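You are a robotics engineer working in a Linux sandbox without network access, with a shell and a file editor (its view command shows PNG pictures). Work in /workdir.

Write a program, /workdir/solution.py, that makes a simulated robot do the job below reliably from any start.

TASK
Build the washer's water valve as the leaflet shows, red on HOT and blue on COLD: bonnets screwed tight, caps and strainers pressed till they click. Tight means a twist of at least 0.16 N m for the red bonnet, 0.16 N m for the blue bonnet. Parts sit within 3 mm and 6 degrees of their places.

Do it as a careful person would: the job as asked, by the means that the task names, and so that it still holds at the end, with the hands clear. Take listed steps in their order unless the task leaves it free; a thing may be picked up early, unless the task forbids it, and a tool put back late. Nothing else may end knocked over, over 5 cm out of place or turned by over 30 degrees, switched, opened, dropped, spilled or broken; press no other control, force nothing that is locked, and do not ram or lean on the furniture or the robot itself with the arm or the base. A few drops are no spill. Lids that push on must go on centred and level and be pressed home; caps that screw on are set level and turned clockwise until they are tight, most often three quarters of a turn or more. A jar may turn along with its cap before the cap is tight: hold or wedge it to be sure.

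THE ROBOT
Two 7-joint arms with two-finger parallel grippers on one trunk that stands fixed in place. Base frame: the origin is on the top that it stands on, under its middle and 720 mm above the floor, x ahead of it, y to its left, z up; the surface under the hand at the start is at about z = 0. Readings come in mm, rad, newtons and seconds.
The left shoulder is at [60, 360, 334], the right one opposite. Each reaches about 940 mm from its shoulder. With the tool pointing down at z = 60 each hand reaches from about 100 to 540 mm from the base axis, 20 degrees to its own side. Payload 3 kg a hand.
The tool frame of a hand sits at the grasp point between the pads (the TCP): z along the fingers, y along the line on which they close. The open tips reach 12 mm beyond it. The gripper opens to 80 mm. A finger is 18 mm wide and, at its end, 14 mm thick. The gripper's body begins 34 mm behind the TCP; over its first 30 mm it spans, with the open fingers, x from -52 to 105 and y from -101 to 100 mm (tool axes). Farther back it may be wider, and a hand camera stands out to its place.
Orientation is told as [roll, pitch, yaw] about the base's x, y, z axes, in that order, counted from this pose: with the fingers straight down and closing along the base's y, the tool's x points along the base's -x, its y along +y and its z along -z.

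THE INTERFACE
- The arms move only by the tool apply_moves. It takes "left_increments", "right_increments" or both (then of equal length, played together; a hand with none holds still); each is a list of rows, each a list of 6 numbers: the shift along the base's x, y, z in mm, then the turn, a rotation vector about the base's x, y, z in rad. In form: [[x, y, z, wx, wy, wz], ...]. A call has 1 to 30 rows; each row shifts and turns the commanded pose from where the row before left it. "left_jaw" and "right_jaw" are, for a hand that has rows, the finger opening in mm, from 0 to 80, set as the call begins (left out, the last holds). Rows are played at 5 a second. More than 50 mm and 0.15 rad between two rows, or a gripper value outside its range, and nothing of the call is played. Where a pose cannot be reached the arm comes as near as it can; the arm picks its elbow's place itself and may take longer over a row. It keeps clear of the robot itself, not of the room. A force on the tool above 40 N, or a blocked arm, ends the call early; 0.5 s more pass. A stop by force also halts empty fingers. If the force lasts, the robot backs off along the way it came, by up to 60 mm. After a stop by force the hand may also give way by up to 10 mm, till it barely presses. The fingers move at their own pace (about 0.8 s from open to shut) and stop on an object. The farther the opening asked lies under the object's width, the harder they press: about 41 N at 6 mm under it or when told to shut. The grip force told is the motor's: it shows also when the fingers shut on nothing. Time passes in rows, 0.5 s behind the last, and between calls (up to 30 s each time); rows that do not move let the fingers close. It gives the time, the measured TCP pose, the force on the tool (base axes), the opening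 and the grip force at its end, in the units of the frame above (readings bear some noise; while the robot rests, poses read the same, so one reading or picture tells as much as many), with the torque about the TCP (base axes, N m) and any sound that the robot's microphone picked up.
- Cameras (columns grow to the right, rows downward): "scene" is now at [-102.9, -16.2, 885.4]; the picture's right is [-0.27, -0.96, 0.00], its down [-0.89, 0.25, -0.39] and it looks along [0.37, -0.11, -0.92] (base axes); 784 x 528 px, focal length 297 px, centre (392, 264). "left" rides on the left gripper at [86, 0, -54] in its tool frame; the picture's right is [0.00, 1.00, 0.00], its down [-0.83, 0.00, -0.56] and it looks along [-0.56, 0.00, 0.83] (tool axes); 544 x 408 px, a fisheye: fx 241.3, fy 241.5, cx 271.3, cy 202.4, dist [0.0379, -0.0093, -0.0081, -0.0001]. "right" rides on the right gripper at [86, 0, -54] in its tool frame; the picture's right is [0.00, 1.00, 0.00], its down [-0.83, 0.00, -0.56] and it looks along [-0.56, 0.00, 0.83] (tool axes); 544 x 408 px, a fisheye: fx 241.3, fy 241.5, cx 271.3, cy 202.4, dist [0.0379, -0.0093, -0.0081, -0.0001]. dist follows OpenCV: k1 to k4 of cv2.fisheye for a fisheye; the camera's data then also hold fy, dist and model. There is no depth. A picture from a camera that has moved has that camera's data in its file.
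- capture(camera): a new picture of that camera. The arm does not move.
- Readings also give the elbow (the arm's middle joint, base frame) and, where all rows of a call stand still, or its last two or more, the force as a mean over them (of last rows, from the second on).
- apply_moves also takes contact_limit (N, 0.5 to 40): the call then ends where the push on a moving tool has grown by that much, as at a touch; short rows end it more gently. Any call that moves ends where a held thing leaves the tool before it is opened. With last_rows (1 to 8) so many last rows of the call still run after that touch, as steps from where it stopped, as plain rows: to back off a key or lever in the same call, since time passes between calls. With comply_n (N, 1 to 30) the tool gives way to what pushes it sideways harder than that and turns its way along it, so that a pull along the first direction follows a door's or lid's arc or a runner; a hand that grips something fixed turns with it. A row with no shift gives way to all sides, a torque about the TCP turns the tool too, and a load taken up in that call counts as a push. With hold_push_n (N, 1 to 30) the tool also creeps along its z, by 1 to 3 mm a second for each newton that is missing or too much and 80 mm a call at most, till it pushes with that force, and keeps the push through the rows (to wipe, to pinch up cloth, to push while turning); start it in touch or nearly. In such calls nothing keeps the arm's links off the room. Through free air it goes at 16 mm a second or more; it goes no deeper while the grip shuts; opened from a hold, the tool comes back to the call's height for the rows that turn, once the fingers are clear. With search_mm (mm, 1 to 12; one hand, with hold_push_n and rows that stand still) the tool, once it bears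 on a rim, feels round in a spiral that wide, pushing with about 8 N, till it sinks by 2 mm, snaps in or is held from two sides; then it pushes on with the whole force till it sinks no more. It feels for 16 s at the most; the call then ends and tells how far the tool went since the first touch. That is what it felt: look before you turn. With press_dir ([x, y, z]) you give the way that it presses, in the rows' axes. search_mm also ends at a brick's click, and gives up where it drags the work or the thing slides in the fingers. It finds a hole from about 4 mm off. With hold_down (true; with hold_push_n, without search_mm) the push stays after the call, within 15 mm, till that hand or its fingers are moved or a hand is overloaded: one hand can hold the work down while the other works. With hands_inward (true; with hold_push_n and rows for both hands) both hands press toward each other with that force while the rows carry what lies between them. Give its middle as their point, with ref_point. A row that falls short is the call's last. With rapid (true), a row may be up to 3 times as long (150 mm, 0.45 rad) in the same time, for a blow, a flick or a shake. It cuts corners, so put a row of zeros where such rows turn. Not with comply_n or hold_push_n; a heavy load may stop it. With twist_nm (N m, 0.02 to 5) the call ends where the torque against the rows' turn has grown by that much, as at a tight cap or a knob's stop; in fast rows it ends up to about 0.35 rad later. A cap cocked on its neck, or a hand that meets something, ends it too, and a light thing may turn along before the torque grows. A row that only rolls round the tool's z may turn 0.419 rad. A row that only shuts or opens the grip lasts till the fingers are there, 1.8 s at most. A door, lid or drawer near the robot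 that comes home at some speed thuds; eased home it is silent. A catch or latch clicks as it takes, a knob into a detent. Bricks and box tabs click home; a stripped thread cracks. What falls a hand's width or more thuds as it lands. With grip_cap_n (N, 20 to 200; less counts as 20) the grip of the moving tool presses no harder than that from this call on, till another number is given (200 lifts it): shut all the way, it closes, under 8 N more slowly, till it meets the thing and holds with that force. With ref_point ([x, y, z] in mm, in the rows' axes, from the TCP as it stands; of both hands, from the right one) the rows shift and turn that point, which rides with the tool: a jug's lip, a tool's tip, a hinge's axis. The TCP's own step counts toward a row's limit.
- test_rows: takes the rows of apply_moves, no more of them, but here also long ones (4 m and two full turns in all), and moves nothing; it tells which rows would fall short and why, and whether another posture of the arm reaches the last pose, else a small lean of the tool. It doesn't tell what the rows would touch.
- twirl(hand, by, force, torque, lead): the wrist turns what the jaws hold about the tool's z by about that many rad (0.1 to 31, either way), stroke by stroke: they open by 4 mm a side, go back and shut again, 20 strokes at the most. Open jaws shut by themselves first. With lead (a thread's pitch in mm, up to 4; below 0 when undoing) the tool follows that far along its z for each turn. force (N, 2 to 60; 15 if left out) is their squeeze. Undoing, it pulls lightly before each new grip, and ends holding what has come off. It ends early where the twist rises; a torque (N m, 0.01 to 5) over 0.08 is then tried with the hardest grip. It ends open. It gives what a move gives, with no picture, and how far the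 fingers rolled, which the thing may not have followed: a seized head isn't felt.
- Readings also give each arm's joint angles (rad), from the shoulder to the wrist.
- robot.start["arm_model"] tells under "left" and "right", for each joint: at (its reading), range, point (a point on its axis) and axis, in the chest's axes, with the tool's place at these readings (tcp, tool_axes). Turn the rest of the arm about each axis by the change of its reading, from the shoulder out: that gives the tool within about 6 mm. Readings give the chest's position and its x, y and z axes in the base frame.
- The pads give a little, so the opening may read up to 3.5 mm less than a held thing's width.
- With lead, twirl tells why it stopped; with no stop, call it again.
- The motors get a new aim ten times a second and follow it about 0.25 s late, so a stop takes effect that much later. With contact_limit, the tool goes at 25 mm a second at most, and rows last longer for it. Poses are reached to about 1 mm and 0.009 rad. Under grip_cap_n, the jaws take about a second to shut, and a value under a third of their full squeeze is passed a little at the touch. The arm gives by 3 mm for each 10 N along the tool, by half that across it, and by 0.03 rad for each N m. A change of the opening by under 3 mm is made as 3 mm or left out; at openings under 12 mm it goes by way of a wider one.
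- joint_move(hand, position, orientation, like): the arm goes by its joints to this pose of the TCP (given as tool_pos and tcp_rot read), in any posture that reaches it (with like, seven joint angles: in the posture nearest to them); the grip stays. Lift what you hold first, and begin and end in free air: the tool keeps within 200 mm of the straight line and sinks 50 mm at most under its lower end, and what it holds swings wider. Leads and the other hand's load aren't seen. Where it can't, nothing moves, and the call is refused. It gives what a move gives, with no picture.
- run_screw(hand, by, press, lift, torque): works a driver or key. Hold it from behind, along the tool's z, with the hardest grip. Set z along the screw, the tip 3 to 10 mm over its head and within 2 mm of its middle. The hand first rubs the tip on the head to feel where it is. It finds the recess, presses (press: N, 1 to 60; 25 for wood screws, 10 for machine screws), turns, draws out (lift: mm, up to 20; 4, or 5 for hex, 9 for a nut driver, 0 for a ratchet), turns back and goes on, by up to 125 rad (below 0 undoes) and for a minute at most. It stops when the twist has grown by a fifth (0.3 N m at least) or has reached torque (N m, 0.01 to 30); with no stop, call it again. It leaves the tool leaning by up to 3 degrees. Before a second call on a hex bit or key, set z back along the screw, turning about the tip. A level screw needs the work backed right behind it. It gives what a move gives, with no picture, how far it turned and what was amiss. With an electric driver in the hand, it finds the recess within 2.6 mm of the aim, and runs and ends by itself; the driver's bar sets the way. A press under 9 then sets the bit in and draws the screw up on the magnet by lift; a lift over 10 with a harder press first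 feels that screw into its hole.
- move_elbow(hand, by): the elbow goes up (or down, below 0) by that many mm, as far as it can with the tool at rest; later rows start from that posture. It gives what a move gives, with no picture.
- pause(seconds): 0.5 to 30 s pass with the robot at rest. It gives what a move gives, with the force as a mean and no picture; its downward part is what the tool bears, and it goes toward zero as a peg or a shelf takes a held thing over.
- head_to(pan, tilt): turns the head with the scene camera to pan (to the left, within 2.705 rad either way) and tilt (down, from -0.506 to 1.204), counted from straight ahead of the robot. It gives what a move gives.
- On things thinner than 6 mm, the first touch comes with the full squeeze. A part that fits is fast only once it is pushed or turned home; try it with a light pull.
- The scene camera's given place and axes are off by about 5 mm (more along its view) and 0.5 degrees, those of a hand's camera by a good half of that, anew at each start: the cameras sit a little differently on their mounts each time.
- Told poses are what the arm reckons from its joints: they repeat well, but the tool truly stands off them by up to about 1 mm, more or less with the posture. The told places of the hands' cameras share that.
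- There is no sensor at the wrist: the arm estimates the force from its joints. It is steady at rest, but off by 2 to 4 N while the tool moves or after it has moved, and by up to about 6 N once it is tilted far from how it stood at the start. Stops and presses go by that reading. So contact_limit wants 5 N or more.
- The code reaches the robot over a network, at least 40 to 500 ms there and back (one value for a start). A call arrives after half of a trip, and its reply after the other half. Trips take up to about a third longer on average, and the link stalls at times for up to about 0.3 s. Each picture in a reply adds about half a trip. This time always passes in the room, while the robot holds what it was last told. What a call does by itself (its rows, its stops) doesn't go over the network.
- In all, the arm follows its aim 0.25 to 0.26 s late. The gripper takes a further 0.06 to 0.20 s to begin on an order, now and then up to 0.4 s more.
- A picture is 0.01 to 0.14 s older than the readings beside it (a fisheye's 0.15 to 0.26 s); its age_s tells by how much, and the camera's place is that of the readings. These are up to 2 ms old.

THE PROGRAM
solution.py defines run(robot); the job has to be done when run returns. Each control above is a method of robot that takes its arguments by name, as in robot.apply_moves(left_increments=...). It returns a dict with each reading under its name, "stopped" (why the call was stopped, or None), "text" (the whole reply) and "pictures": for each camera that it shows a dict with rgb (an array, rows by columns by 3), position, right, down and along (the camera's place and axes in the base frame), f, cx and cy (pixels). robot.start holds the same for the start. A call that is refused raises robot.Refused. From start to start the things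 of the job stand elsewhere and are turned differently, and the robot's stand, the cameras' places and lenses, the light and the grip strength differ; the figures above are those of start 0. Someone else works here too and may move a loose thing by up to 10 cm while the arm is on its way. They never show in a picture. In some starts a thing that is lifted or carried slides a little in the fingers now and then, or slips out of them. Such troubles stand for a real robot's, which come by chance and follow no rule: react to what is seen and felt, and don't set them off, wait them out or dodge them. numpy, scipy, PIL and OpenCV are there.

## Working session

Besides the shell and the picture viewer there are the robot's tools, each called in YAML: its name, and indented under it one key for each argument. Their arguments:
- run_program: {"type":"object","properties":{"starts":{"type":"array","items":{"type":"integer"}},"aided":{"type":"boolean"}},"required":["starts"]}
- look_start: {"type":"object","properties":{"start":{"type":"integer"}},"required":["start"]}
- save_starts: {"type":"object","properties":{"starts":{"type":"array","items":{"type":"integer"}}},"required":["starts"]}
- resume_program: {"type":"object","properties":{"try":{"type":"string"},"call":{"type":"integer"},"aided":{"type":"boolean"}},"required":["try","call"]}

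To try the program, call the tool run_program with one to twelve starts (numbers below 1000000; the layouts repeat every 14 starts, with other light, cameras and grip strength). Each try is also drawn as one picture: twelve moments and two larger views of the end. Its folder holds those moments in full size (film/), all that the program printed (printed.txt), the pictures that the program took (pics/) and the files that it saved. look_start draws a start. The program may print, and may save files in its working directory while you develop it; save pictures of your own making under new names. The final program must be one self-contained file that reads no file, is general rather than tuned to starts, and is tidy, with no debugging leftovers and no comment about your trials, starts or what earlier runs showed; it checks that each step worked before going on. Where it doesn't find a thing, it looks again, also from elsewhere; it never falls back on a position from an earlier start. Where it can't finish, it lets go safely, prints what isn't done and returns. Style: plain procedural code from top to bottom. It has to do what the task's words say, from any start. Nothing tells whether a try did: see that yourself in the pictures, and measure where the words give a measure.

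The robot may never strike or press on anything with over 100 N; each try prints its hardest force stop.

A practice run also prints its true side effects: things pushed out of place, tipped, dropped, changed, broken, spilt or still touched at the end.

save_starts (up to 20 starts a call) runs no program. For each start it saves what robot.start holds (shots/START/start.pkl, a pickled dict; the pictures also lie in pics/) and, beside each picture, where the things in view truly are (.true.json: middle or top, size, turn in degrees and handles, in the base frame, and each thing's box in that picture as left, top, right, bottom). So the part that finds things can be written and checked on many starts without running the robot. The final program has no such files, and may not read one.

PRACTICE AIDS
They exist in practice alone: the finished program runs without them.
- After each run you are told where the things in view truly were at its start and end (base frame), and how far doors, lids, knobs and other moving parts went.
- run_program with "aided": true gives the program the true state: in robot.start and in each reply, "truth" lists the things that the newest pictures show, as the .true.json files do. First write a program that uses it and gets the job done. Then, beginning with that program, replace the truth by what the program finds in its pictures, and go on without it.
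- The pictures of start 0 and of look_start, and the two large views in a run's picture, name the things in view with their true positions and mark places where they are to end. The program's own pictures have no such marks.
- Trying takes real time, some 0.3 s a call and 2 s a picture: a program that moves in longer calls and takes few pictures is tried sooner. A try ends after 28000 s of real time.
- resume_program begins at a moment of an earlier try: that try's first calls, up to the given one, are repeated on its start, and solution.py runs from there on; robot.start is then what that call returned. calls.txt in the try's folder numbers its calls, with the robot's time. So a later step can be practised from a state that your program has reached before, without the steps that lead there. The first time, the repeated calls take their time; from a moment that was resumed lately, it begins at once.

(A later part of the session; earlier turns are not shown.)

```bash
cd /workdir; cat src/85_fit.py src/90_run.py; cat dev/trace.py dev/replay.py; cat src/*.py > solution.py
```

```text
# ---------------------------------------------------------------- fitting parts to the valve

TIGHT = 0.22  # N m, with a margin over the 0.16 asked for
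PITCH = 2.0


def bring_above(hand, attempt):
    """Carries the held part over its site and looks at both; gives the tool's pose for the part being home."""
    held, valve = S["held"], S["fixed"][0]["pose"]
    for _ in range(4):
        found = ways_home(hand, held["pose"], 3 + attempt)
        if not found:
            break
        _, tool, posture = found[attempt % len(found)]
        if approach(hand, tool, posture):
            place, view = np.linalg.inv(valve) @ tool @ held["pose"], look(hand)
            if measure_hold(hand, view):
                return fit_valve(view, valve) @ place @ np.linalg.inv(held["pose"])
    put(hand, held["attitude"])
    raise Trouble(f"the hand has no room to fit the {held['kind']} as it holds it")


def insert(hand, kind, tool):
    """Lowers the held part till it rests in its site, feeling round where it meets a rim."""
    _, _, _, entry, rest = SITES[family(kind)]
    slide(hand, shifted(tool, (entry + 5) * UP), contact_limit=12)
    for _ in range(3):
        left = lower(hand, tool, 3)
        check_hold(hand)
        if left < rest + 2.5 or S["clicked"]:
            return
        play(hand, np.zeros((5, 6)), hold_push_n=8, search_mm=4, press_dir=[0, 0, -1])
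    raise Trouble(f"the {kind} does not go in")


def press(hand, kind):
    for force in (12, 18, 24, 30):
        if not S["clicked"]:
            play(hand, np.zeros((8, 6)), hold_push_n=force, press_dir=[0, 0, -1])
    if not S["clicked"]:
        raise Trouble(f"the {kind} does not click")


def screw(hand, kind):
    """Turns the bonnet till the twist shows it tight; one that binds early is taken off again."""
    turned = 0.0
    for _ in range(4):
        reply = note(S["robot"].twirl(hand=hand, by=12, force=30, torque=TIGHT, lead=PITCH))
        turned += reply["fingers rolled"]
        if reply["stopped"]:
            break
    if turned > 12 and "twist" in str(reply["stopped"]):
        return
    note(S["robot"].twirl(hand=hand, by=-min(turned + 3, 30), force=40, lead=-PITCH))
    set_jaw(hand, 0)
    raise Trouble(f"the {kind} does not screw down")


def seen_on_site(view):
    """The part in work as a picture shows it on its site, or None."""
    home = S["home"]
    patch = backdrop(view, heart_of(home))
    heights = range(0, min(SITES[family(home["kind"])][3], 21) + 1, 3)
    _, thing = max(((z, dict(home, pose=shifted(home["pose"], z * UP))) for z in heights),
                   key=lambda guess: evidence(patch, guess[1]).sum() * (1 - 0.02 * guess[0]))
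    if home["kind"] == "coil":
        thing = max((dict(home, pose=T) for T in spun(thing["pose"], SPINS)), key=lambda t: evidence(patch, t).sum())
        starts = spun(thing["pose"], np.linspace(-0.21, 0.21, 7))
        thing = best_fit(view, thing, starts, [1, 1, 1, 1e-3, 1e-3, 0.1], thing["pose"], S["fixed"])
    gains = evidence(patch, thing)
    return thing if gains.sum() > -0.15 * np.abs(gains).sum() else None


def look_at_site():
    """Looks at the site of the part in work, for a coil from the terminals' side; gives the part there, or None."""
    kind, T = S["home"]["kind"], S["home"]["pose"]
    tools = [tool for tool in grips_on(S["home"], [0]) if is_in_view(kind, np.linalg.inv(tool) @ T)]
    if go_above(fitters(kind), tools, 40, SITES[family(kind)][2]) is None:
        raise Trouble(f"no hand gets above the place for the {kind}")
    return seen_on_site(look(S["working"]))


def fit_part(attempt):
    """Takes the held part home, and makes sure of it: by the twist, by the click, or else by a look."""
    hand, kind = S["working"], S["held"]["kind"]
    tool = bring_above(hand, attempt)
    S["clicked"] = False
    insert(hand, kind, tool)
    if family(kind) == "bonnet":
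        screw(hand, kind)
    if family(kind) in ("cap", "strainer"):
        press(hand, kind)
    let_go(hand)
    if kind in ("diaphragm", "plunger", "coil"):
        thing = look_at_site()
        if thing is None or abs(turn_between(thing["pose"], S["home"]["pose"])[2]) > 0.055:
            raise Trouble(f"the {kind} does not sit right")


def recover():
    """Lifts the hand clear after a mishap; an empty hand looks around, and takes up a part that lies on the site."""
    hand = S["working"]
    if hand:
        rise(hand)
    if hand is None or S["held"]:
        return
    set_jaw(hand, 80)
    look_around(hand, 300)
    thing = look_at_site()
    if thing:
        kind = thing["kind"]
        tools = [tool for tool in grips_on(thing, [0]) if can_fit(S["working"], np.linalg.inv(tool) @ thing["pose"])]
        tool = go_above([S["working"]], tools or grips_on(thing, [0]), opening(kind, DOWN), LIFT)
        if tool is None:
            raise Trouble(f"no hand can get at the {kind} on the valve")
        grip(S["working"], thing, tool)
        rise(S["working"])


def install(kind, colour):
    y, z = SITES[family(kind)][:2]
    S["home"] = {"kind": kind, "pose": S["fixed"][0]["pose"] @ pose((SEAT_X[colour], y, z))}
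    for attempt in range(10):
        S["can fit"] = {}
        try:
            if attempt:
                recover()
            if S["held"] is None:
                fetch(kind)
            fit_part(attempt)
            S["fixed"].append(S["home"])
            return
        except Trouble as trouble:
            print(f"{trouble}; trying again")
    raise Trouble(f"the {kind} could not be fitted")


# ---------------------------------------------------------------- the job

def withdraw():
    """Puts down what a hand still holds, and takes the arm out of the way."""
    hand, S["barred"] = S["working"], []
    if hand:
        rise(hand)
        if S["held"]:
            put(hand, S["held"]["attitude"])
        set_jaw(hand, 80)
        park()


def run(robot):
    S.clear()
    S.update(robot=robot, joints={}, tool={}, aim={}, jaw={}, mount={}, fixed=[], loose=[], held=None, working=None,
             clicked=False, ceiling=0.0, barred=[], fell={}, came={hand: [] for hand in HANDS})
    note(robot.start)
    steps = [(f"{colour} {part}" if part in ("bonnet", "cap") else part, colour)
             for part in ("diaphragm", "bonnet", "plunger", "coil", "cap", "strainer") for colour in SEAT_X]
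    try:
        survey()
        while steps:
            install(*steps[0])
            steps.pop(0)
        print("The valve is built.")
    except (Trouble, robot.Refused) as trouble:
        print(f"Stopped: {trouble}.")
        print("Not done:", ", ".join(f"{family(kind)} on the {colour} side" for kind, colour in steps))
    try:
        withdraw()
    except (Trouble, robot.Refused) as trouble:
        print(f"The hands are not put away: {trouble}.")


# ======== development logging only
import pickle, time, traceback
np.set_printoptions(precision=1,suppress=True,linewidth=250)
def heading(T): return np.arctan2(-T[0, 1], T[1, 1])
_N={'black diaphragm':'diaphragm','steel plunger':'plunger','solenoid coil':'coil','red coil cap':'red cap','blue coil cap':'blue cap','inlet strainer':'strainer','plunger holder':'holder'}
_D={'truth':[],'clock':0,'calls':0,'looks':[]}
_f=open('log.txt','w'); _LIMIT=1900
def _log(*a): print(f"[{_D['calls']:3d} {_D['clock']:4.0f}s]",*a,file=_f,flush=True)
def _true(kind,p):
    c=[t for t in _D['truth'] if _N.get(t['name'],t['name'])==kind]
    if not c: return 'no truth'
    t=min(c,key=lambda t:np.linalg.norm(np.array(t['centre'])-p)); m=np.array(t['centre'],float)
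    if kind=='coil': m=m-6.5*(pose(turn=np.radians(t['yaw'])*UP)@pose(turn=(0,np.radians(t['tilt']),0)))[:3,1]
    return f"true-est {m-p} tilt {t['tilt']} yaw {t['yaw']}"
class _Spy:
    def __init__(s,r): s.r=r; s.start=r.start; s.Refused=r.Refused
    def __getattr__(s,name):
        def call(**k):
            try: r=getattr(s.r,name)(**k)
            except s.Refused as e: _log('REFUSED',name,e,np.round(k.get('like',0),2).tolist()); raise
            if _D['clock']>_LIMIT: raise SystemExit
            _D['calls']+=1; _D['clock']=r.get('clock',_D['clock'])
            if name=='capture':
                tr=r.get('truth',[]); _D['truth']=tr.get('things',tr) if isinstance(tr,dict) else tr
                import copy; _D['looks'].append(copy.deepcopy(dict({x:S.get(x) for x in S if x!='robot'},camera=k['camera'],call=_D['calls'],truth=_D['truth'])))
            h=k.get('hand') or ('left' if 'left_increments' in k else 'right' if 'right_increments' in k else None)
            st=str(r.get('stopped'))
            if h and (name=='twirl' or 'hold_push_n' in k or r.get('heard') or (st!='None' and 'as much as was asked' not in st)):
                _log('    ',name,{a:b for a,b in k.items() if 'increments' not in a and a not in('like','orientation','position','hand','press_dir')},np.array(r[h+'_tool_pos']),'F',r[h+'_ft_force'],'w',r[h+'_grip_width'],st.split(';')[0][-90:],{a:b for a,b in r.items() if not a.startswith(('left_','right_','chest','head','text','clock','stopped','pictures','truth'))})
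            return r
        return call
def _wrap(name,before=None,after=None):
    f=globals()[name]
    def g(*a,**k):
        t0=time.process_time(); b=before(*a) if before else None
        r=f(*a,**k)
        if after: after(r,b,time.process_time()-t0,*a)
        return r
    globals()[name]=g
def _fit(t,b,dt,view,thing,st,sp,fr,*a):
    T=t['pose']
    _log('    fit',thing['kind'],'moved',(T[:3,3]-thing['pose'][:3,3])@fr[:3,:3],np.degrees(turn_between(thing['pose'],T)@fr[:3,:3]),f"share {t['share']:.2f}",_true(t['kind'],middle_of(t)),f"est yaw {np.degrees(heading(T)):.0f} tilt {np.degrees(tilt_of(T)):.0f}")
_wrap('best_fit',None,_fit)
_wrap('fit_valve',None,lambda r,b,dt,v,V:_log('    valve',r[:3,3]-V[:3,3],np.degrees(turn_between(V,r))))
_wrap('seen_on_site',None,lambda r,b,dt,v:_log('    on site',r and (r['pose']-S['home']['pose'])[:3,3],_true(S['home']['kind'],middle_of(S['home']))))
_wrap('travel',None,lambda r,b,dt,h,q:r or _log('TRAVEL FAILED',h,q.round(2).tolist(),'at',S['joints'][h].round(2).tolist(),f'cpu {dt:.0f}'))
_wrap('calibrate',None,lambda r,b,dt,v,V:_log('calibrate',len(v),r[0][:3,3],r[1][:3,3],f'{np.degrees(heading(r[1])):.2f} {r[2]:.2f}'))
_wrap('survey',None,lambda r,b,dt:_log('survey',f'{dt:.0f}s',[(t['kind'],middle_of(t)[:2].round().tolist(),round(t['error'])) for t in S['loose']]))
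_wrap('pick',lambda h,t,tool,q:_log('  pick',t['kind'],h,tool[:3,3],f'lean {np.arcsin(tool[2,0]):.2f} tilt {tilt_of(t["pose"]):.2f}'),lambda r,b,dt,h,*a:_log('  picked' if r else '  NOT AS PLANNED','w',S['jaw'][h]))
_wrap('put',lambda h,T:_log('  put',h,f'{tilt_of(T):.2f}'),lambda r,b,dt,h,*a:_log('  was put',S['tool'][h][:3,3],f'cpu {dt:.0f}s'))
_wrap('lower',None,lambda r,b,dt,h,tool,by:_log('    lower',S['tool'][h][:3,3]-tool[:3,3]))
_wrap('search',lambda k:_log('SEARCH',k))
_wrap('recover',lambda *a:_log('RECOVER'))
_wrap('install',lambda *a:_log('install',*a))
_wrap('fit_part',lambda *a:_log('  fit_part',S['working'],'(helper)'*(S['working']!=S['builder']),*a))
_print=print
def print(*a,**k):
    _print(*a,**k)
    if 'file' not in k: _log('PRINT',*a)
_run=run
def run(robot):
    try: _run(_Spy(robot))
    except SystemExit: _log('TOO LONG')
    except Exception: _log(traceback.format_exc()); raise
    finally: _log('end cpu',time.process_time()); pickle.dump(_D['looks'],open('looks.pkl','wb'))
exec(open('dev/data.py').read())
exec(open('dev/t7.py').read().split("if __name__")[0].split('\n',1)[1])
import functools,copy
@functools.lru_cache(None)
def looks(run): return pickle.load(open(glob.glob(f'runs/{run}*')[0]+'/looks.pkl','rb'))
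def replay(run,call,exact=False):
    L=[l for l in looks(run) if l['call']<=call][-1]; d=glob.glob(f'runs/{run}*')[0]
    S.clear(); S.update(fell={}); S.update(copy.deepcopy(L)); k=[i for i,l in enumerate(looks(run)) if l is L][0]
    p=[p for p in sorted(glob.glob(d+'/pics/*.png')) if '/000_' not in p][k]
    return make_view(L['camera'],loadpic(p))
def true_things():
    out=[]
    for t in S['truth']:
        k,T=true_pose(t)
        if k in PARTS: out.append(dict(kind=k,pose=T))
    return out
def edges_of(v,t,others=()):
    e=moved_edges(t['pose'],shape_edges(SHAPES[t['kind']],apply(np.linalg.inv(t['pose']),v['pose'][:3,3]))); return e[in_sight(v,e[:,:3],shapes_of([t,*others]))]
def std_clear(view):
    leaflet = [(T, half + 7, is_round, colour) for T, half, is_round, colour in shape_of(S["leaflet"])]
    return clear_pixels(view, shapes_of(S["fixed"]) + leaflet + held_shape())
```

```bash
cd /workdir; ls runs/026_start986; grep -n "install strainer" runs/026_start986/log.txt; awk '/install strainer red/{f=1} f' runs/026_start986/log.txt | cut -c1-230 | head -120
```

```text
calls.txt
film
film.png
log.txt
looks.pkl
pics
printed.txt
solution.py
171:[400 1022s] install strainer red
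214:[468 1164s] install strainer blue
[400 1022s] install strainer red
[400 1022s]   pick strainer right [216.9 264.1  31.9] lean 0.25 tilt 0.00
[405 1032s]     fit strainer moved [ 0.4 -1.1  0.1] [-0. -0.  0.] share 0.92 no truth est yaw 0 tilt 0
[405 1032s]     fit strainer moved [-0.1 -1.1  0.1] [-0. -0. -0.] share 0.91 no truth est yaw -0 tilt 0
[410 1042s]      apply_moves {} [216.7 261.5  87.4] F [0.7, -0.4, -1.8] w 0.0 stopped in row 5 (right hand): the held thing left the tool {"right joints allow a turn about the tool's z of": [0.349, -0.524]}
[410 1042s] PRINT the strainer slipped out of the fingers; trying again
[410 1042s] RECOVER
[419 1057s]     on site None no truth
[419 1057s]   pick strainer right [214.3 278.6  31.9] lean 0.25 tilt 0.00
[424 1067s]     fit strainer moved [ 0.4 -1.   0. ] [ 0. -0.  0.] share 0.52 no truth est yaw 0 tilt 0
[424 1067s]     fit strainer moved [-0.9  1.7 -0. ] [ 0. -0. -0.] share 0.51 no truth est yaw -0 tilt 0
[424 1067s]     fit strainer moved [-0.9  1.7 -0. ] [ 0. -0. -0.] share 0.51 no truth est yaw -0 tilt 0
[424 1067s]     fit strainer moved [-0.6 -0.2  0. ] [ 0.   0.  -0.6] share 0.73 no truth est yaw 101 tilt 73
[424 1067s]     fit strainer moved [-0.  -0.5  0. ] [ 0.   0.  -1.6] share 0.45 no truth est yaw 103 tilt 124
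[424 1067s]     fit strainer moved [-0.9  1.7 -0. ] [ 0. -0. -0.] share 0.51 no truth est yaw -0 tilt 0
[424 1067s]   NOT AS PLANNED w 79.7
[424 1067s]   pick strainer right [ 53.1 -72.5  33. ] lean 0.65 tilt 0.00
[430 1083s]     fit strainer moved [-0.5  0.6  0. ] [-0. -0.  0.] share 0.94 no truth est yaw 0 tilt 0
[430 1083s]     fit strainer moved [-0.6  0.3  0. ] [-0. -0.  0.] share 1.00 no truth est yaw 0 tilt 0
[430 1083s]     fit strainer moved [-0.1  0.8  0. ] [-0. -0.  0.] share 0.96 no truth est yaw 0 tilt 0
[430 1083s]     fit strainer moved [ 0.7 -1.9  0. ] [-0.   0.  -2.8] share 0.59 no truth est yaw 162 tilt 73
[430 1083s]     fit strainer moved [-0.9  1.4  0. ] [-0.  -0.   2.4] share 0.57 no truth est yaw -178 tilt 124
[430 1083s]     fit strainer moved [-0.4  1.   0. ] [-0. -0.  0.] share 1.00 no truth est yaw 0 tilt 0
[435 1095s]   picked w 8.9
[435 1095s]   put right 0.00
[437 1103s] REFUSED joint_move it found no way there; nothing moved [0.27, 0.78, 0.86, 2.3, -1.65, -0.04, -2.69]
[441 1107s]     fit strainer moved [-0.2  0.  -0.9] [-0.  -0.6 -0. ] share 0.75 no truth est yaw -30 tilt 1
[443 1115s]     lower [-0.1  0.4  0.4]
[448 1122s]   was put [115.2 169.7 109. ] cpu 10s
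[448 1122s]   pick strainer right [114.3 169.5  30. ] lean -0.00 tilt 0.00
[451 1128s]     fit strainer moved [ 0.7 -0.2  0.1] [-0.  0.  0.] share 0.84 no truth est yaw 0 tilt 0
[451 1128s]     fit strainer moved [-0.8 -0.7  0.1] [-0.  0. -0.] share 0.85 no truth est yaw -0 tilt 0
[451 1128s]     fit strainer moved [-0.8 -0.7  0.1] [-0.  0. -0.] share 0.85 no truth est yaw -0 tilt 0
[451 1128s]     fit strainer moved [ 0.2 -1.2  0. ] [ 0.  -0.   1.2] share 0.58 no truth est yaw 58 tilt 73
[451 1128s]     fit strainer moved [ 0.3 -0.3  0. ] [ 0.  -0.   2.7] share 0.37 no truth est yaw 29 tilt 124
[451 1128s]     fit strainer moved [-0.   0.5  0.1] [-0.  0. -0.] share 0.85 no truth est yaw -0 tilt 0
[456 1142s]   picked w 8.9
[456 1142s]   fit_part right  1
[461 1149s]     fit strainer moved [0.7 0.9 0.3] [-0.   0.6 -0. ] share 0.66 no truth est yaw -105 tilt 1
[461 1149s]     valve [-0.3 -0.2  0.1] [-0.  -0.1 -0.1]
[463 1154s]     lower [-0.8  0.7  0.9]
[464 1156s]      apply_moves {'hold_push_n': 12} [282.7 269.5  58.9] F [-3.1, -1.9, 11.7] w 8.9 None {"right joints allow a turn about the tool's z of": [3.665, -2.967]}
[465 1158s]      apply_moves {'hold_push_n': 18} [282.2 269.3  57.9] F [-5.8, -6.4, 17.9] w 8.9 None {"right joints allow a turn about the tool's z of": [3.665, -2.967], 'heard': 'snap'}
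[468 1164s] install strainer blue
[468 1164s]   pick strainer right [214.4 275.5  31.9] lean 0.25 tilt 0.00
[474 1174s]     fit strainer moved [-0.8  1.2 -0. ] [ 0. -0.  0.] share 0.47 no truth est yaw 0 tilt 0
[474 1174s]     fit strainer moved [ 0.1  1.5 -0. ] [ 0. -0. -0.] share 0.49 no truth est yaw -0 tilt 0
[474 1174s]     fit strainer moved [0.2 0.8 0. ] [0.  0.  0.3] share 0.78 no truth est yaw 102 tilt 73
[474 1174s]     fit strainer moved [ 0.4 -0.7  0. ] [ 0. -0.  0.] share 0.42 no truth est yaw 0 tilt 0
[474 1174s]     fit strainer moved [0.2 0.4 0. ] [ 0.   0.  -1.7] share 0.54 no truth est yaw 103 tilt 124
[474 1174s]     fit strainer moved [ 0.3 -0.6  0. ] [0. 0. 0.] share 0.50 no truth est yaw 0 tilt 0
[474 1174s]   NOT AS PLANNED w 79.7
[474 1174s] PRINT no hand can get at the strainer; trying again
[474 1174s] RECOVER
[484 1193s]     on site None no truth
[484 1193s]   pick strainer right [214.6 279.1  31.9] lean 0.25 tilt 0.00
[489 1202s]     fit strainer moved [-0.6  1.5 -0. ] [ 0. -0.  0.] share 0.46 no truth est yaw 0 tilt 0
[489 1202s]     fit strainer moved [-0.7  1.  -0. ] [0. 0. 0.] share 0.45 no truth est yaw 0 tilt 0
[489 1202s]     fit strainer moved [-1.5  0.5  0. ] [ 0.   0.  -3.8] share 0.76 no truth est yaw 101 tilt 73
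[489 1202s]     fit strainer moved [-0.7  1.  -0. ] [0. 0. 0.] share 0.45 no truth est yaw 0 tilt 0
[489 1202s]     fit strainer moved [-0.5  0.3  0. ] [ 0.   0.  -1.6] share 0.52 no truth est yaw 103 tilt 124
[489 1202s]     fit strainer moved [-0.2 -1.   0. ] [ 0. -0. -0.] share 0.48 no truth est yaw -0 tilt 0
[489 1202s]   NOT AS PLANNED w 79.7
[489 1202s] PRINT no hand can get at the strainer; trying again
[489 1202s] RECOVER
[498 1220s]     on site None no truth
[498 1220s]   pick strainer right [214.7 278.6  31.9] lean 0.25 tilt 0.00
[503 1230s]     fit strainer moved [ 0.4 -1.4  0. ] [-0.  0. -0.] share 0.54 no truth est yaw -0 tilt 0
[503 1230s]     fit strainer moved [-1.   1.3 -0. ] [ 0. -0.  0.] share 0.51 no truth est yaw 0 tilt 0
[503 1230s]     fit strainer moved [-0.7 -0.6  0. ] [ 0.   0.  -2.2] share 0.75 no truth est yaw 103 tilt 73
[503 1230s]     fit strainer moved [-1.   1.3 -0. ] [ 0. -0.  0.] share 0.51 no truth est yaw 0 tilt 0
[503 1230s]     fit strainer moved [-0.3 -0.6  0. ] [ 0.   0.  -1.1] share 0.54 no truth est yaw 104 tilt 124
[503 1230s]     fit strainer moved [-1.   1.3 -0. ] [ 0. -0.  0.] share 0.51 no truth est yaw 0 tilt 0
[503 1230s]   NOT AS PLANNED w 79.7
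[503 1230s] PRINT no hand can get at the strainer; trying again
[503 1230s] RECOVER
[512 1247s]     on site None no truth
[512 1247s]   pick strainer right [214.6 278.1  31.9] lean 0.25 tilt 0.00
[517 1257s]     fit strainer moved [-0.5  1.2 -0. ] [ 0. -0.  0.] share 0.68 no truth est yaw 0 tilt 0
[517 1257s]     fit strainer moved [-0.7  0.8 -0. ] [ 0.  0. -0.] share 0.45 no truth est yaw -0 tilt 0
[517 1257s]     fit strainer moved [-1.3 -0.1  0. ] [ 0.  0. -4.] share 0.78 no truth est yaw 101 tilt 73
[517 1257s]     fit strainer moved [-0.7  0.8 -0. ] [ 0.  0. -0.] share 0.45 no truth est yaw -0 tilt 0
[517 1257s]     fit strainer moved [-0.2 -0.1  0. ] [ 0.   0.  -0.8] share 0.51 no truth est yaw 104 tilt 124
[517 1257s]     fit strainer moved [-0.7  0.8 -0. ] [ 0.  0. -0.] share 0.45 no truth est yaw -0 tilt 0
[517 1257s]   NOT AS PLANNED w 79.7
[517 1257s] PRINT no hand can get at the strainer; trying again
[517 1257s] RECOVER
[525 1274s]     on site None no truth
[525 1274s]   pick strainer right [214.  279.4  31.9] lean -0.25 tilt 0.00
[528 1278s]     fit strainer moved [ 1.  -0.1  0. ] [0.  0.  4.2] share 0.82 no truth est yaw 102 tilt 73
[528 1278s]     fit strainer moved [ 0.8 -0.8 -0. ] [-0.  0.  0.] share 0.45 no truth est yaw 0 tilt 0
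[528 1278s]     fit strainer moved [ 2.4 -0.2  0. ] [0.  0.  6.9] share 0.78 no truth est yaw 101 tilt 73
[528 1278s]     fit strainer moved [ 0.6 -0.4 -0. ] [-0.  0. -0.] share 0.42 no truth est yaw -0 tilt 0
[528 1278s]     fit strainer moved [ 0.9  0.  -0. ] [-0.  0. -0.] share 0.49 no truth est yaw -0 tilt 0
[528 1278s]   NOT AS PLANNED w 79.7
[528 1278s] PRINT no hand can get at the strainer; trying again
[528 1278s] RECOVER
[535 1294s]     on site None no truth
[535 1294s] PRINT no hand can get at the strainer; trying again
[535 1294s] RECOVER
[541 1308s]     on site None no truth
[541 1308s]   pick strainer right [214.8 276.8  31.9] lean 0.25 tilt 0.00
[546 1318s]     fit strainer moved [ 0.1  1.4 -0. ] [ 0.  0. -0.] share 0.55 no truth est yaw -0 tilt 0
[546 1318s]     fit strainer moved [-0.2 -0.7  0. ] [ 0.  0. -0.] share 0.54 no truth est yaw -0 tilt 0
[546 1318s]     fit strainer moved [-0.2 -0.4  0. ] [ 0.   0.  -1.9] share 0.83 no truth est yaw 103 tilt 73
[546 1318s]     fit strainer moved [-0.6  1.4 -0. ] [ 0. -0. -0.] share 0.56 no truth est yaw -0 tilt 0
[546 1318s]     fit strainer moved [-0.3  0.9  0. ] [ 0.   0.  -0.5] share 0.54 no truth est yaw 104 tilt 124
[546 1318s]     fit strainer moved [-0. -1.  0.] [ 0.  0. -0.] share 0.54 no truth est yaw -0 tilt 0
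[546 1318s]   NOT AS PLANNED w 79.7
[546 1318s] PRINT no hand can get at the strainer; trying again
[546 1318s] RECOVER
[554 1334s]     on site None no truth
[554 1334s]   pick strainer right [213.9 278.4  31.9] lean 0.25 tilt 0.00
[559 1343s]     fit strainer moved [ 0.6 -0.2  0. ] [0. 0. 0.] share 0.48 no truth est yaw 0 tilt 0
[559 1343s]     fit strainer moved [-0.1  1.5 -0. ] [ 0.  0. -0.] share 0.54 no truth est yaw -0 tilt 0
[559 1343s]     fit strainer moved [0.4 0.1 0. ] [0.  0.  0.9] share 0.76 no truth est yaw 102 tilt 73
[559 1343s]     fit strainer moved [-0.1  1.5 -0. ] [ 0.  0. -0.] share 0.54 no truth est yaw -0 tilt 0
[559 1343s]     fit strainer moved [ 0.8 -0.2  0. ] [0.  0.  2.4] share 0.45 no truth est yaw 104 tilt 124
[559 1343s]     fit strainer moved [-0.1  1.5 -0. ] [ 0.  0. -0.] share 0.54 no truth est yaw -0 tilt 0
[559 1343s]   NOT AS PLANNED w 79.7
```

```bash
cd /workdir; for s in 980 982 983 990 993; do echo == $s; grep -B9 -A1 "PRINT.*trying" runs/026_start$s/log.txt | cut -c1-220; done
```

```text
== 980
[311  820s] REFUSED joint_move it found no way there; nothing moved [1.78, -0.75, 0.46, 2.11, -0.52, 1.58, -0.76]
[312  829s]      joint_move {} [-173.2  160.1  684.6] F [0.4, -1.8, -2.3] w 24.8 stopped (left hand): the arm was blocked (forearm on something outside) {'the left forearm leant on something, up to 68 N': '', 'hardest pr
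[312  829s] TRAVEL FAILED left [1.42, 0.25, -0.05, 2.43, -0.42, 0.58, -0.89] at [1.73, -0.87, 0.67, 1.96, -0.5, 1.7, -0.79] cpu 2
[314  844s] REFUSED joint_move it found no way there; nothing moved [1.81, -0.22, 0.86, 2.99, -1.18, 0.78, -1.28]
[315  845s] REFUSED joint_move it found no way there; nothing moved [1.81, -0.22, 0.86, 2.99, -1.18, 0.78, -1.28]
[315  845s] REFUSED joint_move it found no way there; nothing moved [1.84, -0.34, 0.82, 2.91, -1.1, 0.9, -1.28]
[316  847s] REFUSED joint_move it found no way there; nothing moved [1.81, -0.22, 0.86, 2.99, -1.18, 0.78, -1.28]
[317  849s] TRAVEL FAILED left [1.35, 0.22, -0.01, 2.5, -0.61, 0.43, -1.25] at [2.12, -0.17, 0.53, 2.99, -1.24, 0.85, -1.25] cpu 38
[317  849s] TRAVEL FAILED left [1.45, 0.22, -0.17, 2.63, -0.4, 0.06, -2.51] at [2.12, -0.17, 0.53, 2.99, -1.24, 0.85, -1.25] cpu 28
[317  849s] PRINT there is no place to set the red cap down; trying again
[317  849s] RECOVER
--
[317  849s]   put left 0.00
[317  849s] TRAVEL FAILED left [1.43, 0.25, -0.1, 2.56, -0.47, 0.1, -2.39] at [2.12, -0.17, 0.53, 2.99, -1.24, 0.85, -1.25] cpu 27
[317  849s] TRAVEL FAILED left [1.42, 0.21, -0.13, 2.56, -0.67, 0.24, -1.73] at [2.12, -0.17, 0.53, 2.99, -1.24, 0.85, -1.25] cpu 32
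[317  849s] TRAVEL FAILED left [1.42, 0.2, -0.06, 2.6, -0.74, 0.18, -1.85] at [2.12, -0.17, 0.53, 2.99, -1.24, 0.85, -1.25] cpu 30
[317  849s] TRAVEL FAILED left [1.32, 0.17, -0.05, 2.65, -0.82, 0.15, -1.85] at [2.12, -0.17, 0.53, 2.99, -1.24, 0.85, -1.25] cpu 30
[319  884s] REFUSED joint_move it found no way there; nothing moved [1.48, -1.21, 0.8, 1.96, 0.43, 0.95, -1.61]
[327  911s]     fit red cap moved [1.5 0.3 2.4] [-0.   1.6 -0. ] share 0.93 no truth est yaw -60 tilt 1
[329  917s]     lower [ 0.2 -0.2  1.1]
[334  924s]   was put [148.8 -71.3  99.8] cpu 161s
[334  924s] PRINT the hand has no room to fit the red cap as it holds it; trying again
[334  924s] RECOVER
== 982
[256  647s]     fit coil moved [-0.7  0.5 -0. ] [-0. -1.  0.] share 0.87 no truth est yaw -135 tilt 1
[256  647s]     valve [-0.1 -0.  -0.2] [-0.1 -0.1  0. ]
[258  655s]     lower [0.2 0.3 1. ]
[264  662s]     fit coil moved [-0.2  0.6  0.3] [-0. -0.  2.] share 0.80 no truth est yaw -133 tilt 0
[264  662s]     on site [ 0.6 -0.3  0.3] no truth
[264  662s] install coil blue
[264  662s]   pick coil right [541.  283.1  33.9] lean -0.25 tilt 0.00
[267  666s]     fit coil moved [ 0.  -0.4  0. ] [0.  0.  0.3] share 0.88 no truth est yaw -161 tilt 0
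[267  666s]     fit coil moved [-0.4  0.3  0. ] [0.  0.  0.3] share 0.88 no truth est yaw -161 tilt 0
[272  677s] PRINT the fingers do not feel the coil where it was seen; trying again
[272  677s] RECOVER
== 983
[161  460s]     fit blue bonnet moved [ 0.5 -0.9  0.1] [-0.   0.  -0.1] share 0.80 no truth est yaw -105 tilt 107
[166  474s]   picked w 15.2
[166  474s]   put left 1.87
[169  482s]     fit blue bonnet moved [-0.4  0.6 -0.6] [0.  0.2 0. ] share 0.52 no truth est yaw -48 tilt 108
[171  490s]     lower [ 0.  -0.1  1.1]
[176  497s]   was put [  50.6 -147.6   89.4] cpu 8s
[176  497s]   pick blue bonnet left [  51.7 -148.9   17.1] lean -0.40 tilt 1.87
[180  514s]     fit blue bonnet moved [ 0.5 -1.2  0.1] [-0.  -0.   0.4] share 0.82 no truth est yaw -48 tilt 107
[180  514s]     fit blue bonnet moved [-0.6  0.7  0.1] [-0.  -0.   0.3] share 0.80 no truth est yaw -48 tilt 107
[184  524s] PRINT the hand is stopped on its way down to the blue bonnet; trying again
[184  524s] RECOVER
== 990
[241  673s]     fit coil moved [-1.   1.3 -0.7] [-0.3 -0.9 -0. ] share 0.76 no truth est yaw -45 tilt 1
[241  673s]     valve [ 0.3 -0.5 -0.2] [ 0.  -0.1 -0. ]
[243  681s]     lower [-0.4 -0.5  1.1]
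[249  689s]     fit coil moved [ 0.8 -0.5  0.3] [-0.  -0.  -0.4] share 0.86 no truth est yaw -45 tilt 0
[249  689s]     on site [ 0.2 -0.9  0.3] no truth
[249  689s] install coil blue
[249  689s]   pick coil right [ 568.5 -429.9   32. ] lean -0.00 tilt 0.00
[256  703s]     fit coil moved [-0.5 -0.6  0. ] [-0.   0.   0.7] share 0.92 no truth est yaw 19 tilt 0
[256  703s]     fit coil moved [-0.   0.1  0. ] [-0.   0.  -0.1] share 0.91 no truth est yaw 18 tilt 0
[261  716s] PRINT the fingers do not feel the coil where it was seen; trying again
[261  716s] RECOVER
== 993
[207  583s] REFUSED joint_move it found no way there; nothing moved [0.54, 0.9, 0.89, 1.97, 0.45, 0.05, 1.63]
[208  585s] REFUSED joint_move it found no way there; nothing moved [0.54, 0.9, 0.89, 1.97, 0.45, 0.05, 1.63]
[209  587s] REFUSED joint_move it found no way there; nothing moved [0.54, 0.9, 0.89, 1.97, 0.45, 0.05, 1.63]
[212  590s]     fit coil moved [ 0.3  0.5 -0. ] [ 0.  -0.  -3.9] share 0.91 no truth est yaw -127 tilt 0
[212  590s]     fit coil moved [-0.4  0.1 -0. ] [ 0.  -0.  12.9] share 0.88 no truth est yaw -126 tilt 0
[212  590s]   NOT AS PLANNED w 80.0
[212  590s]   pick coil left [ 193.5 -323.8   34.7] lean -0.45 tilt 0.00
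[217  603s]     fit coil moved [ 0.6  0.  -0. ] [-0.   0.  -1.4] share 0.85 no truth est yaw -125 tilt 0
[217  603s]     fit coil moved [-0.4 -0.1 -0. ] [0.  0.  1.7] share 0.88 no truth est yaw -126 tilt 0
[222  615s] PRINT the fingers do not feel the coil where it was seen; trying again
[222  615s] RECOVER
```

```bash
cd /workdir; awk '/install red cap/{f=1} f' runs/026_start980/log.txt | cut -c1-420 | head -30; cat runs/026_start980/printed.txt; sed -n 305,322p runs/026_start980/calls.txt | cut -c1-420; grep -l "leant\|blocked" runs/*/log.txt
```

```text
[295  736s] install red cap red
[295  736s]   pick red cap left [ -51.8 -155.4   23.9] lean 0.25 tilt 0.00
[296  751s] REFUSED joint_move it found no way there; nothing moved [0.68, -1.26, 0.38, 2.33, 0.73, 1.04, -1.0]
[298  758s]      joint_move {} [ 55.4  27.  700.4] F [1.2, -0.8, -2.4] w 79.6 stopped (left hand): the arm was blocked (forearm on something outside) {'the left forearm leant on something, up to 56 N': '', 'hardest press of base, trunk or arm so far': '55 N', 'stops so far': 1}
[303  766s]     fit red cap moved [ 0.3 -0.4  0.1] [ 0. -0.  0.] share 0.90 no truth est yaw 0 tilt 0
[303  766s]     fit red cap moved [0.9 0.3 0.1] [ 0. -0.  0.] share 0.88 no truth est yaw 0 tilt 0
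[308  776s]   picked w 24.8
[308  776s]   put left 0.00
[308  776s] TRAVEL FAILED left [-0.76, -0.61, 2.01, 2.42, 0.57, 0.72, -1.31] at [-0.19, -0.98, 1.94, 2.07, 0.88, 1.11, -1.11] cpu 23
[308  776s] TRAVEL FAILED left [-0.75, -0.66, 1.95, 2.45, 0.66, 0.72, -1.43] at [-0.19, -0.98, 1.94, 2.07, 0.88, 1.11, -1.11] cpu 28
[311  820s]      joint_move {} [-187.3  187.5  696.1] F [-0.3, -1.6, -1.6] w 24.8 stopped (left hand): the arm was blocked (forearm on something outside) {'the left forearm leant on something, up to 103 N': '', 'hardest press of base, trunk or arm so far': '97 N', 'stops so far': 2}
[311  820s] TRAVEL FAILED left [-0.66, -0.54, 1.96, 2.52, 0.53, 0.67, -1.25] at [1.84, -0.82, 0.69, 1.91, -0.57, 1.78, -0.73] cpu 35
[311  820s] REFUSED joint_move it found no way there; nothing moved [1.72, -0.68, 0.24, 2.3, -0.47, 1.38, -0.79]
[311  820s] REFUSED joint_move it found no way there; nothing moved [1.78, -0.75, 0.46, 2.11, -0.52, 1.58, -0.76]
[312  829s]      joint_move {} [-173.2  160.1  684.6] F [0.4, -1.8, -2.3] w 24.8 stopped (left hand): the arm was blocked (forearm on something outside) {'the left forearm leant on something, up to 68 N': '', 'hardest press of base, trunk or arm so far': '97 N', 'stops so far': 3}
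[312  829s] TRAVEL FAILED left [1.42, 0.25, -0.05, 2.43, -0.42, 0.58, -0.89] at [1.73, -0.87, 0.67, 1.96, -0.5, 1.7, -0.79] cpu 2
[314  844s] REFUSED joint_move it found no way there; nothing moved [1.81, -0.22, 0.86, 2.99, -1.18, 0.78, -1.28]
[315  845s] REFUSED joint_move it found no way there; nothing moved [1.81, -0.22, 0.86, 2.99, -1.18, 0.78, -1.28]
[315  845s] REFUSED joint_move it found no way there; nothing moved [1.84, -0.34, 0.82, 2.91, -1.1, 0.9, -1.28]
[316  847s] REFUSED joint_move it found no way there; nothing moved [1.81, -0.22, 0.86, 2.99, -1.18, 0.78, -1.28]
[317  849s] TRAVEL FAILED left [1.35, 0.22, -0.01, 2.5, -0.61, 0.43, -1.25] at [2.12, -0.17, 0.53, 2.99, -1.24, 0.85, -1.25] cpu 38
[317  849s] TRAVEL FAILED left [1.45, 0.22, -0.17, 2.63, -0.4, 0.06, -2.51] at [2.12, -0.17, 0.53, 2.99, -1.24, 0.85, -1.25] cpu 28
[317  849s] PRINT there is no place to set the red cap down; trying again
[317  849s] RECOVER
[317  849s]   fit_part left  1
[317  849s]   put left 0.00
[317  849s] TRAVEL FAILED left [1.43, 0.25, -0.1, 2.56, -0.47, 0.1, -2.39] at [2.12, -0.17, 0.53, 2.99, -1.24, 0.85, -1.25] cpu 27
[317  849s] TRAVEL FAILED left [1.42, 0.21, -0.13, 2.56, -0.67, 0.24, -1.73] at [2.12, -0.17, 0.53, 2.99, -1.24, 0.85, -1.25] cpu 32
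[317  849s] TRAVEL FAILED left [1.42, 0.2, -0.06, 2.6, -0.74, 0.18, -1.85] at [2.12, -0.17, 0.53, 2.99, -1.24, 0.85, -1.25] cpu 30
[317  849s] TRAVEL FAILED left [1.32, 0.17, -0.05, 2.65, -0.82, 0.15, -1.85] at [2.12, -0.17, 0.53, 2.99, -1.24, 0.85, -1.25] cpu 30
there is no place to set the red cap down; trying again
the hand has no room to fit the red cap as it holds it; trying again
The valve is built.
305 770.0 s apply_moves
306 772.4 s apply_moves
307 774.1 s apply_moves
308 776.0 s apply_moves
309 808.6 s joint_move
310 814.5 s joint_move
311 820.1 s joint_move
312 828.8 s joint_move
313 837.6 s joint_move
314 843.7 s joint_move
315 845.3 s joint_move
316 847.0 s apply_moves
317 849.2 s apply_moves
318 881.6 s joint_move
319 883.7 s joint_move
320 885.8 s joint_move
321 888.1 s joint_move
322 902.2 s joint_move
runs/026_start980/log.txt
runs/026_start984/log.txt
```

```bash
cd /workdir; for s in 982 990 993; do echo == $s; grep -A12 "PRINT.*do not feel" runs/026_start$s/log.txt | cut -c1-200; done; echo == 983;  grep -A12 "PRINT.*stopped on" runs/026_start983/log.txt | cut -c1-200
```

```text
== 982
[272  677s] PRINT the fingers do not feel the coil where it was seen; trying again
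[272  677s] RECOVER
[279  687s]     fit coil moved [-0.9 -0.9 -0.1] [-0.  -0.  -1.1] share 0.33 no truth est yaw -46 tilt 0
[279  687s]     on site None no truth
[279  687s]   pick coil right [569.1 230.8  32. ] lean -0.00 tilt 0.00
[282  693s]     fit coil moved [ 0.8  0.3 -0. ] [ 0.   0.  -4.5] share 0.93 no truth est yaw -155 tilt 0
[282  693s]     fit coil moved [ 0.1  0.6 -0.1] [ 0.   0.  -4.6] share 0.93 no truth est yaw -155 tilt 0
[287  703s]   picked w 35.6
[287  703s]   put right 0.00
[291  707s]     fit coil moved [-0.2  0.7 -0.4] [-0.2 -0.2 -0. ] share 0.93 no truth est yaw -150 tilt 0
[293  713s]     lower [ 0.6  1.2 -0.1]
[298  719s]   was put [460.7 244.7 108. ] cpu 3s
[298  719s]   pick coil right [461. 244.  32.] lean -0.00 tilt 0.00
== 990
[261  716s] PRINT the fingers do not feel the coil where it was seen; trying again
[261  716s] RECOVER
[272  736s]     fit coil moved [-0.2 -0.5 -0.5] [ 0.  -0.  -4.1] share 0.23 no truth est yaw 161 tilt 0
[272  736s]     on site None no truth
[272  736s]   pick coil right [ 618.6 -505.8   32. ] lean -0.00 tilt 0.00
[278  749s]     fit coil moved [0.4 0.4 0.1] [ 0.   0.  11.2] share 0.79 no truth est yaw -124 tilt 0
[278  749s]     fit coil moved [-0.   0.7  0. ] [-0.   0.   0.3] share 0.91 no truth est yaw 19 tilt 0
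[283  761s]   picked w 35.5
[283  761s]   put right 0.00
[287  766s]     fit coil moved [-0.1 -0.2 -0.4] [ 0.1 -0.6  0. ] share 0.87 no truth est yaw 30 tilt 1
[289  774s]     lower [ 0.4 -0.4  0.6]
[294  780s]   was put [ 457.3 -238.3  107.5] cpu 4s
[294  780s]   pick coil left [ 456.1 -238.2   32. ] lean -0.00 tilt 0.00
== 993
[222  615s] PRINT the fingers do not feel the coil where it was seen; trying again
[222  615s] RECOVER
[231  628s]     fit coil moved [-0.7 -1.5 -0.5] [ 0.  -0.  -4.1] share 0.25 no truth est yaw 101 tilt 0
[231  628s]     on site None no truth
[231  628s]   pick coil right [ 234.3 -413.4   35. ] lean 0.65 tilt 0.00
[237  643s]     fit coil moved [ 0.7 -0.6 -0.1] [-0.  -0.   1.3] share 0.75 no truth est yaw -122 tilt 0
[237  643s]     fit coil moved [-0.3 -0.7 -0.1] [-0.  -0.   2.3] share 0.77 no truth est yaw -122 tilt 0
[242  655s]   picked w 35.6
[242  655s]   put right 0.00
[245  661s]     fit coil moved [-0.4 -0.8 -0.2] [ 0.  -0.2  0. ] share 0.83 no truth est yaw -139 tilt 0
[247  668s]     lower [-0.4  0.6 -0.5]
[252  675s]   was put [ 394.  -310.3  111.3] cpu 5s
[252  675s]   pick coil left [ 393.3 -310.5   32. ] lean -0.00 tilt 0.00
== 983
[184  524s] PRINT the hand is stopped on its way down to the blue bonnet; trying again
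[184  524s] RECOVER
[193  539s]     on site None no truth
[193  539s]   pick blue bonnet left [  50.9 -149.5   14.5] lean -0.00 tilt 1.87
[200  551s]     fit blue bonnet moved [ 0.3 -1.3  0.1] [0.  0.  0.7] share 0.78 no truth est yaw -48 tilt 107
[200  551s]     fit blue bonnet moved [ 0.1 -1.   0.1] [-0.  -0.   0.7] share 0.76 no truth est yaw -48 tilt 107
[205  565s]   picked w 15.2
[205  565s]   put left 1.87
[208  570s]     fit blue bonnet moved [-0.3 -0.4 -1.1] [ 0.   0.8 -0. ] share 0.86 no truth est yaw -49 tilt 106
[210  579s]     lower [-0.4  0.4  1.2]
[215  586s]   was put [  74.  -125.5   90.5] cpu 9s
[215  586s]   pick blue bonnet left [  74.1 -126.1   17.1] lean -0.40 tilt 1.87
[218  596s]     fit blue bonnet moved [-1.2  1.2  0.1] [-0.  -0.   0.2] share 0.75 no truth est yaw -48 tilt 107
```

```bash
cd /workdir; grep -n -B4 -A3 "leant\|blocked" runs/026_start984/log.txt | cut -c1-420; grep -c "" runs/0*/log.txt | wc -l; grep -l "stops so far" runs/*/log.txt; cat dev/data.py | head -30; ls runs/026_start980/film | head -30
```

```text
38-[105  247s] REFUSED joint_move it found no way there; nothing moved [-1.63, 0.06, 1.5, 2.88, -0.92, 0.99, -0.23]
39-[105  247s] REFUSED joint_move it found no way there; nothing moved [-1.52, 0.04, 1.39, 2.88, -0.86, 0.97, -0.25]
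40-[106  249s] REFUSED joint_move it found no way there; nothing moved [-1.63, 0.06, 1.5, 2.88, -0.92, 0.99, -0.23]
41-[106  249s] REFUSED joint_move it found no way there; nothing moved [-1.52, 0.04, 1.39, 2.88, -0.88, 0.97, -0.25]
42:[108  252s]      joint_move {} [ 281.2 -472.5   92.4] F [0.3, -0.8, 1.3] w 80.0 stopped (right hand): the arm was blocked (arm near the robot's body) {'stops so far': 1}
43-[110  253s]     fit red bonnet moved [-0.9 -0.3  0. ] [-0.   0.  -0.2] share 0.81 no truth est yaw -90 tilt 107
44-[110  253s]     fit red bonnet moved [-0.4  2.4 -0. ] [-0.  -0.   1.5] share 0.61 no truth est yaw 95 tilt 107
45-[110  253s]   NOT AS PLANNED w 80.0
79
runs/017_start423/log.txt
runs/018_start564/log.txt
runs/023_start844/log.txt
runs/026_start980/log.txt
runs/026_start984/log.txt
exec(open('dev/common.py').read())
def things_of(s):
    out=[]
    for t in truth(s):
        k,T=true_pose(t)
        if k!='leaflet': out.append(dict(kind=k,pose=T))
    return out
def leaflet_of(s):
    return [true_pose(t)[1] for t in truth(s) if t['name']=='leaflet'][0]
def valve_of(s):
    L=s%14
    yaw={12:-90,2:-135,6:-135,9:-135}.get(L,-45); c={12:(250,-150),2:(283,212),6:(283,212),9:(283,212)}.get(L,(283,-212))
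    return pose((*c,0),np.radians(yaw)*UP)@pose((0,19.5,0))
def run_view(path,jaw=80):
    """a wrist picture of an old run; the joints are made up"""
    pic=loadpic(path); hand=path.split('_')[-1][:-4]
    C=camera_pose(pic); R=np.array([[0,1,0],[-0.83,0,-0.56],[-0.56,0,0.83]]).T
    M=np.eye(4); M[:3,:3]=Rotation.from_matrix(R).as_matrix(); M[:3,3]=(86,0,-54)
    T=C@np.linalg.inv(M); q=postures(hand,T)
    S['tool'][hand]=T; S['joints'][hand]=q[np.argmin(np.abs(q[:,2]))]; S['jaw'][hand]=jaw
    o=other(hand); S['joints'][o]=np.array([-1.5,-1.2,0,2.8,0,1.5,0.]); 
    return make_view(hand,pic)
00_0s.png
01_20s.png
02_59s.png
03_116s.png
04_152s.png
05_217s.png
06_270s.png
07_433s.png
08_594s.png
09_729s.png
10_1032s.png
11_1123s.png
```

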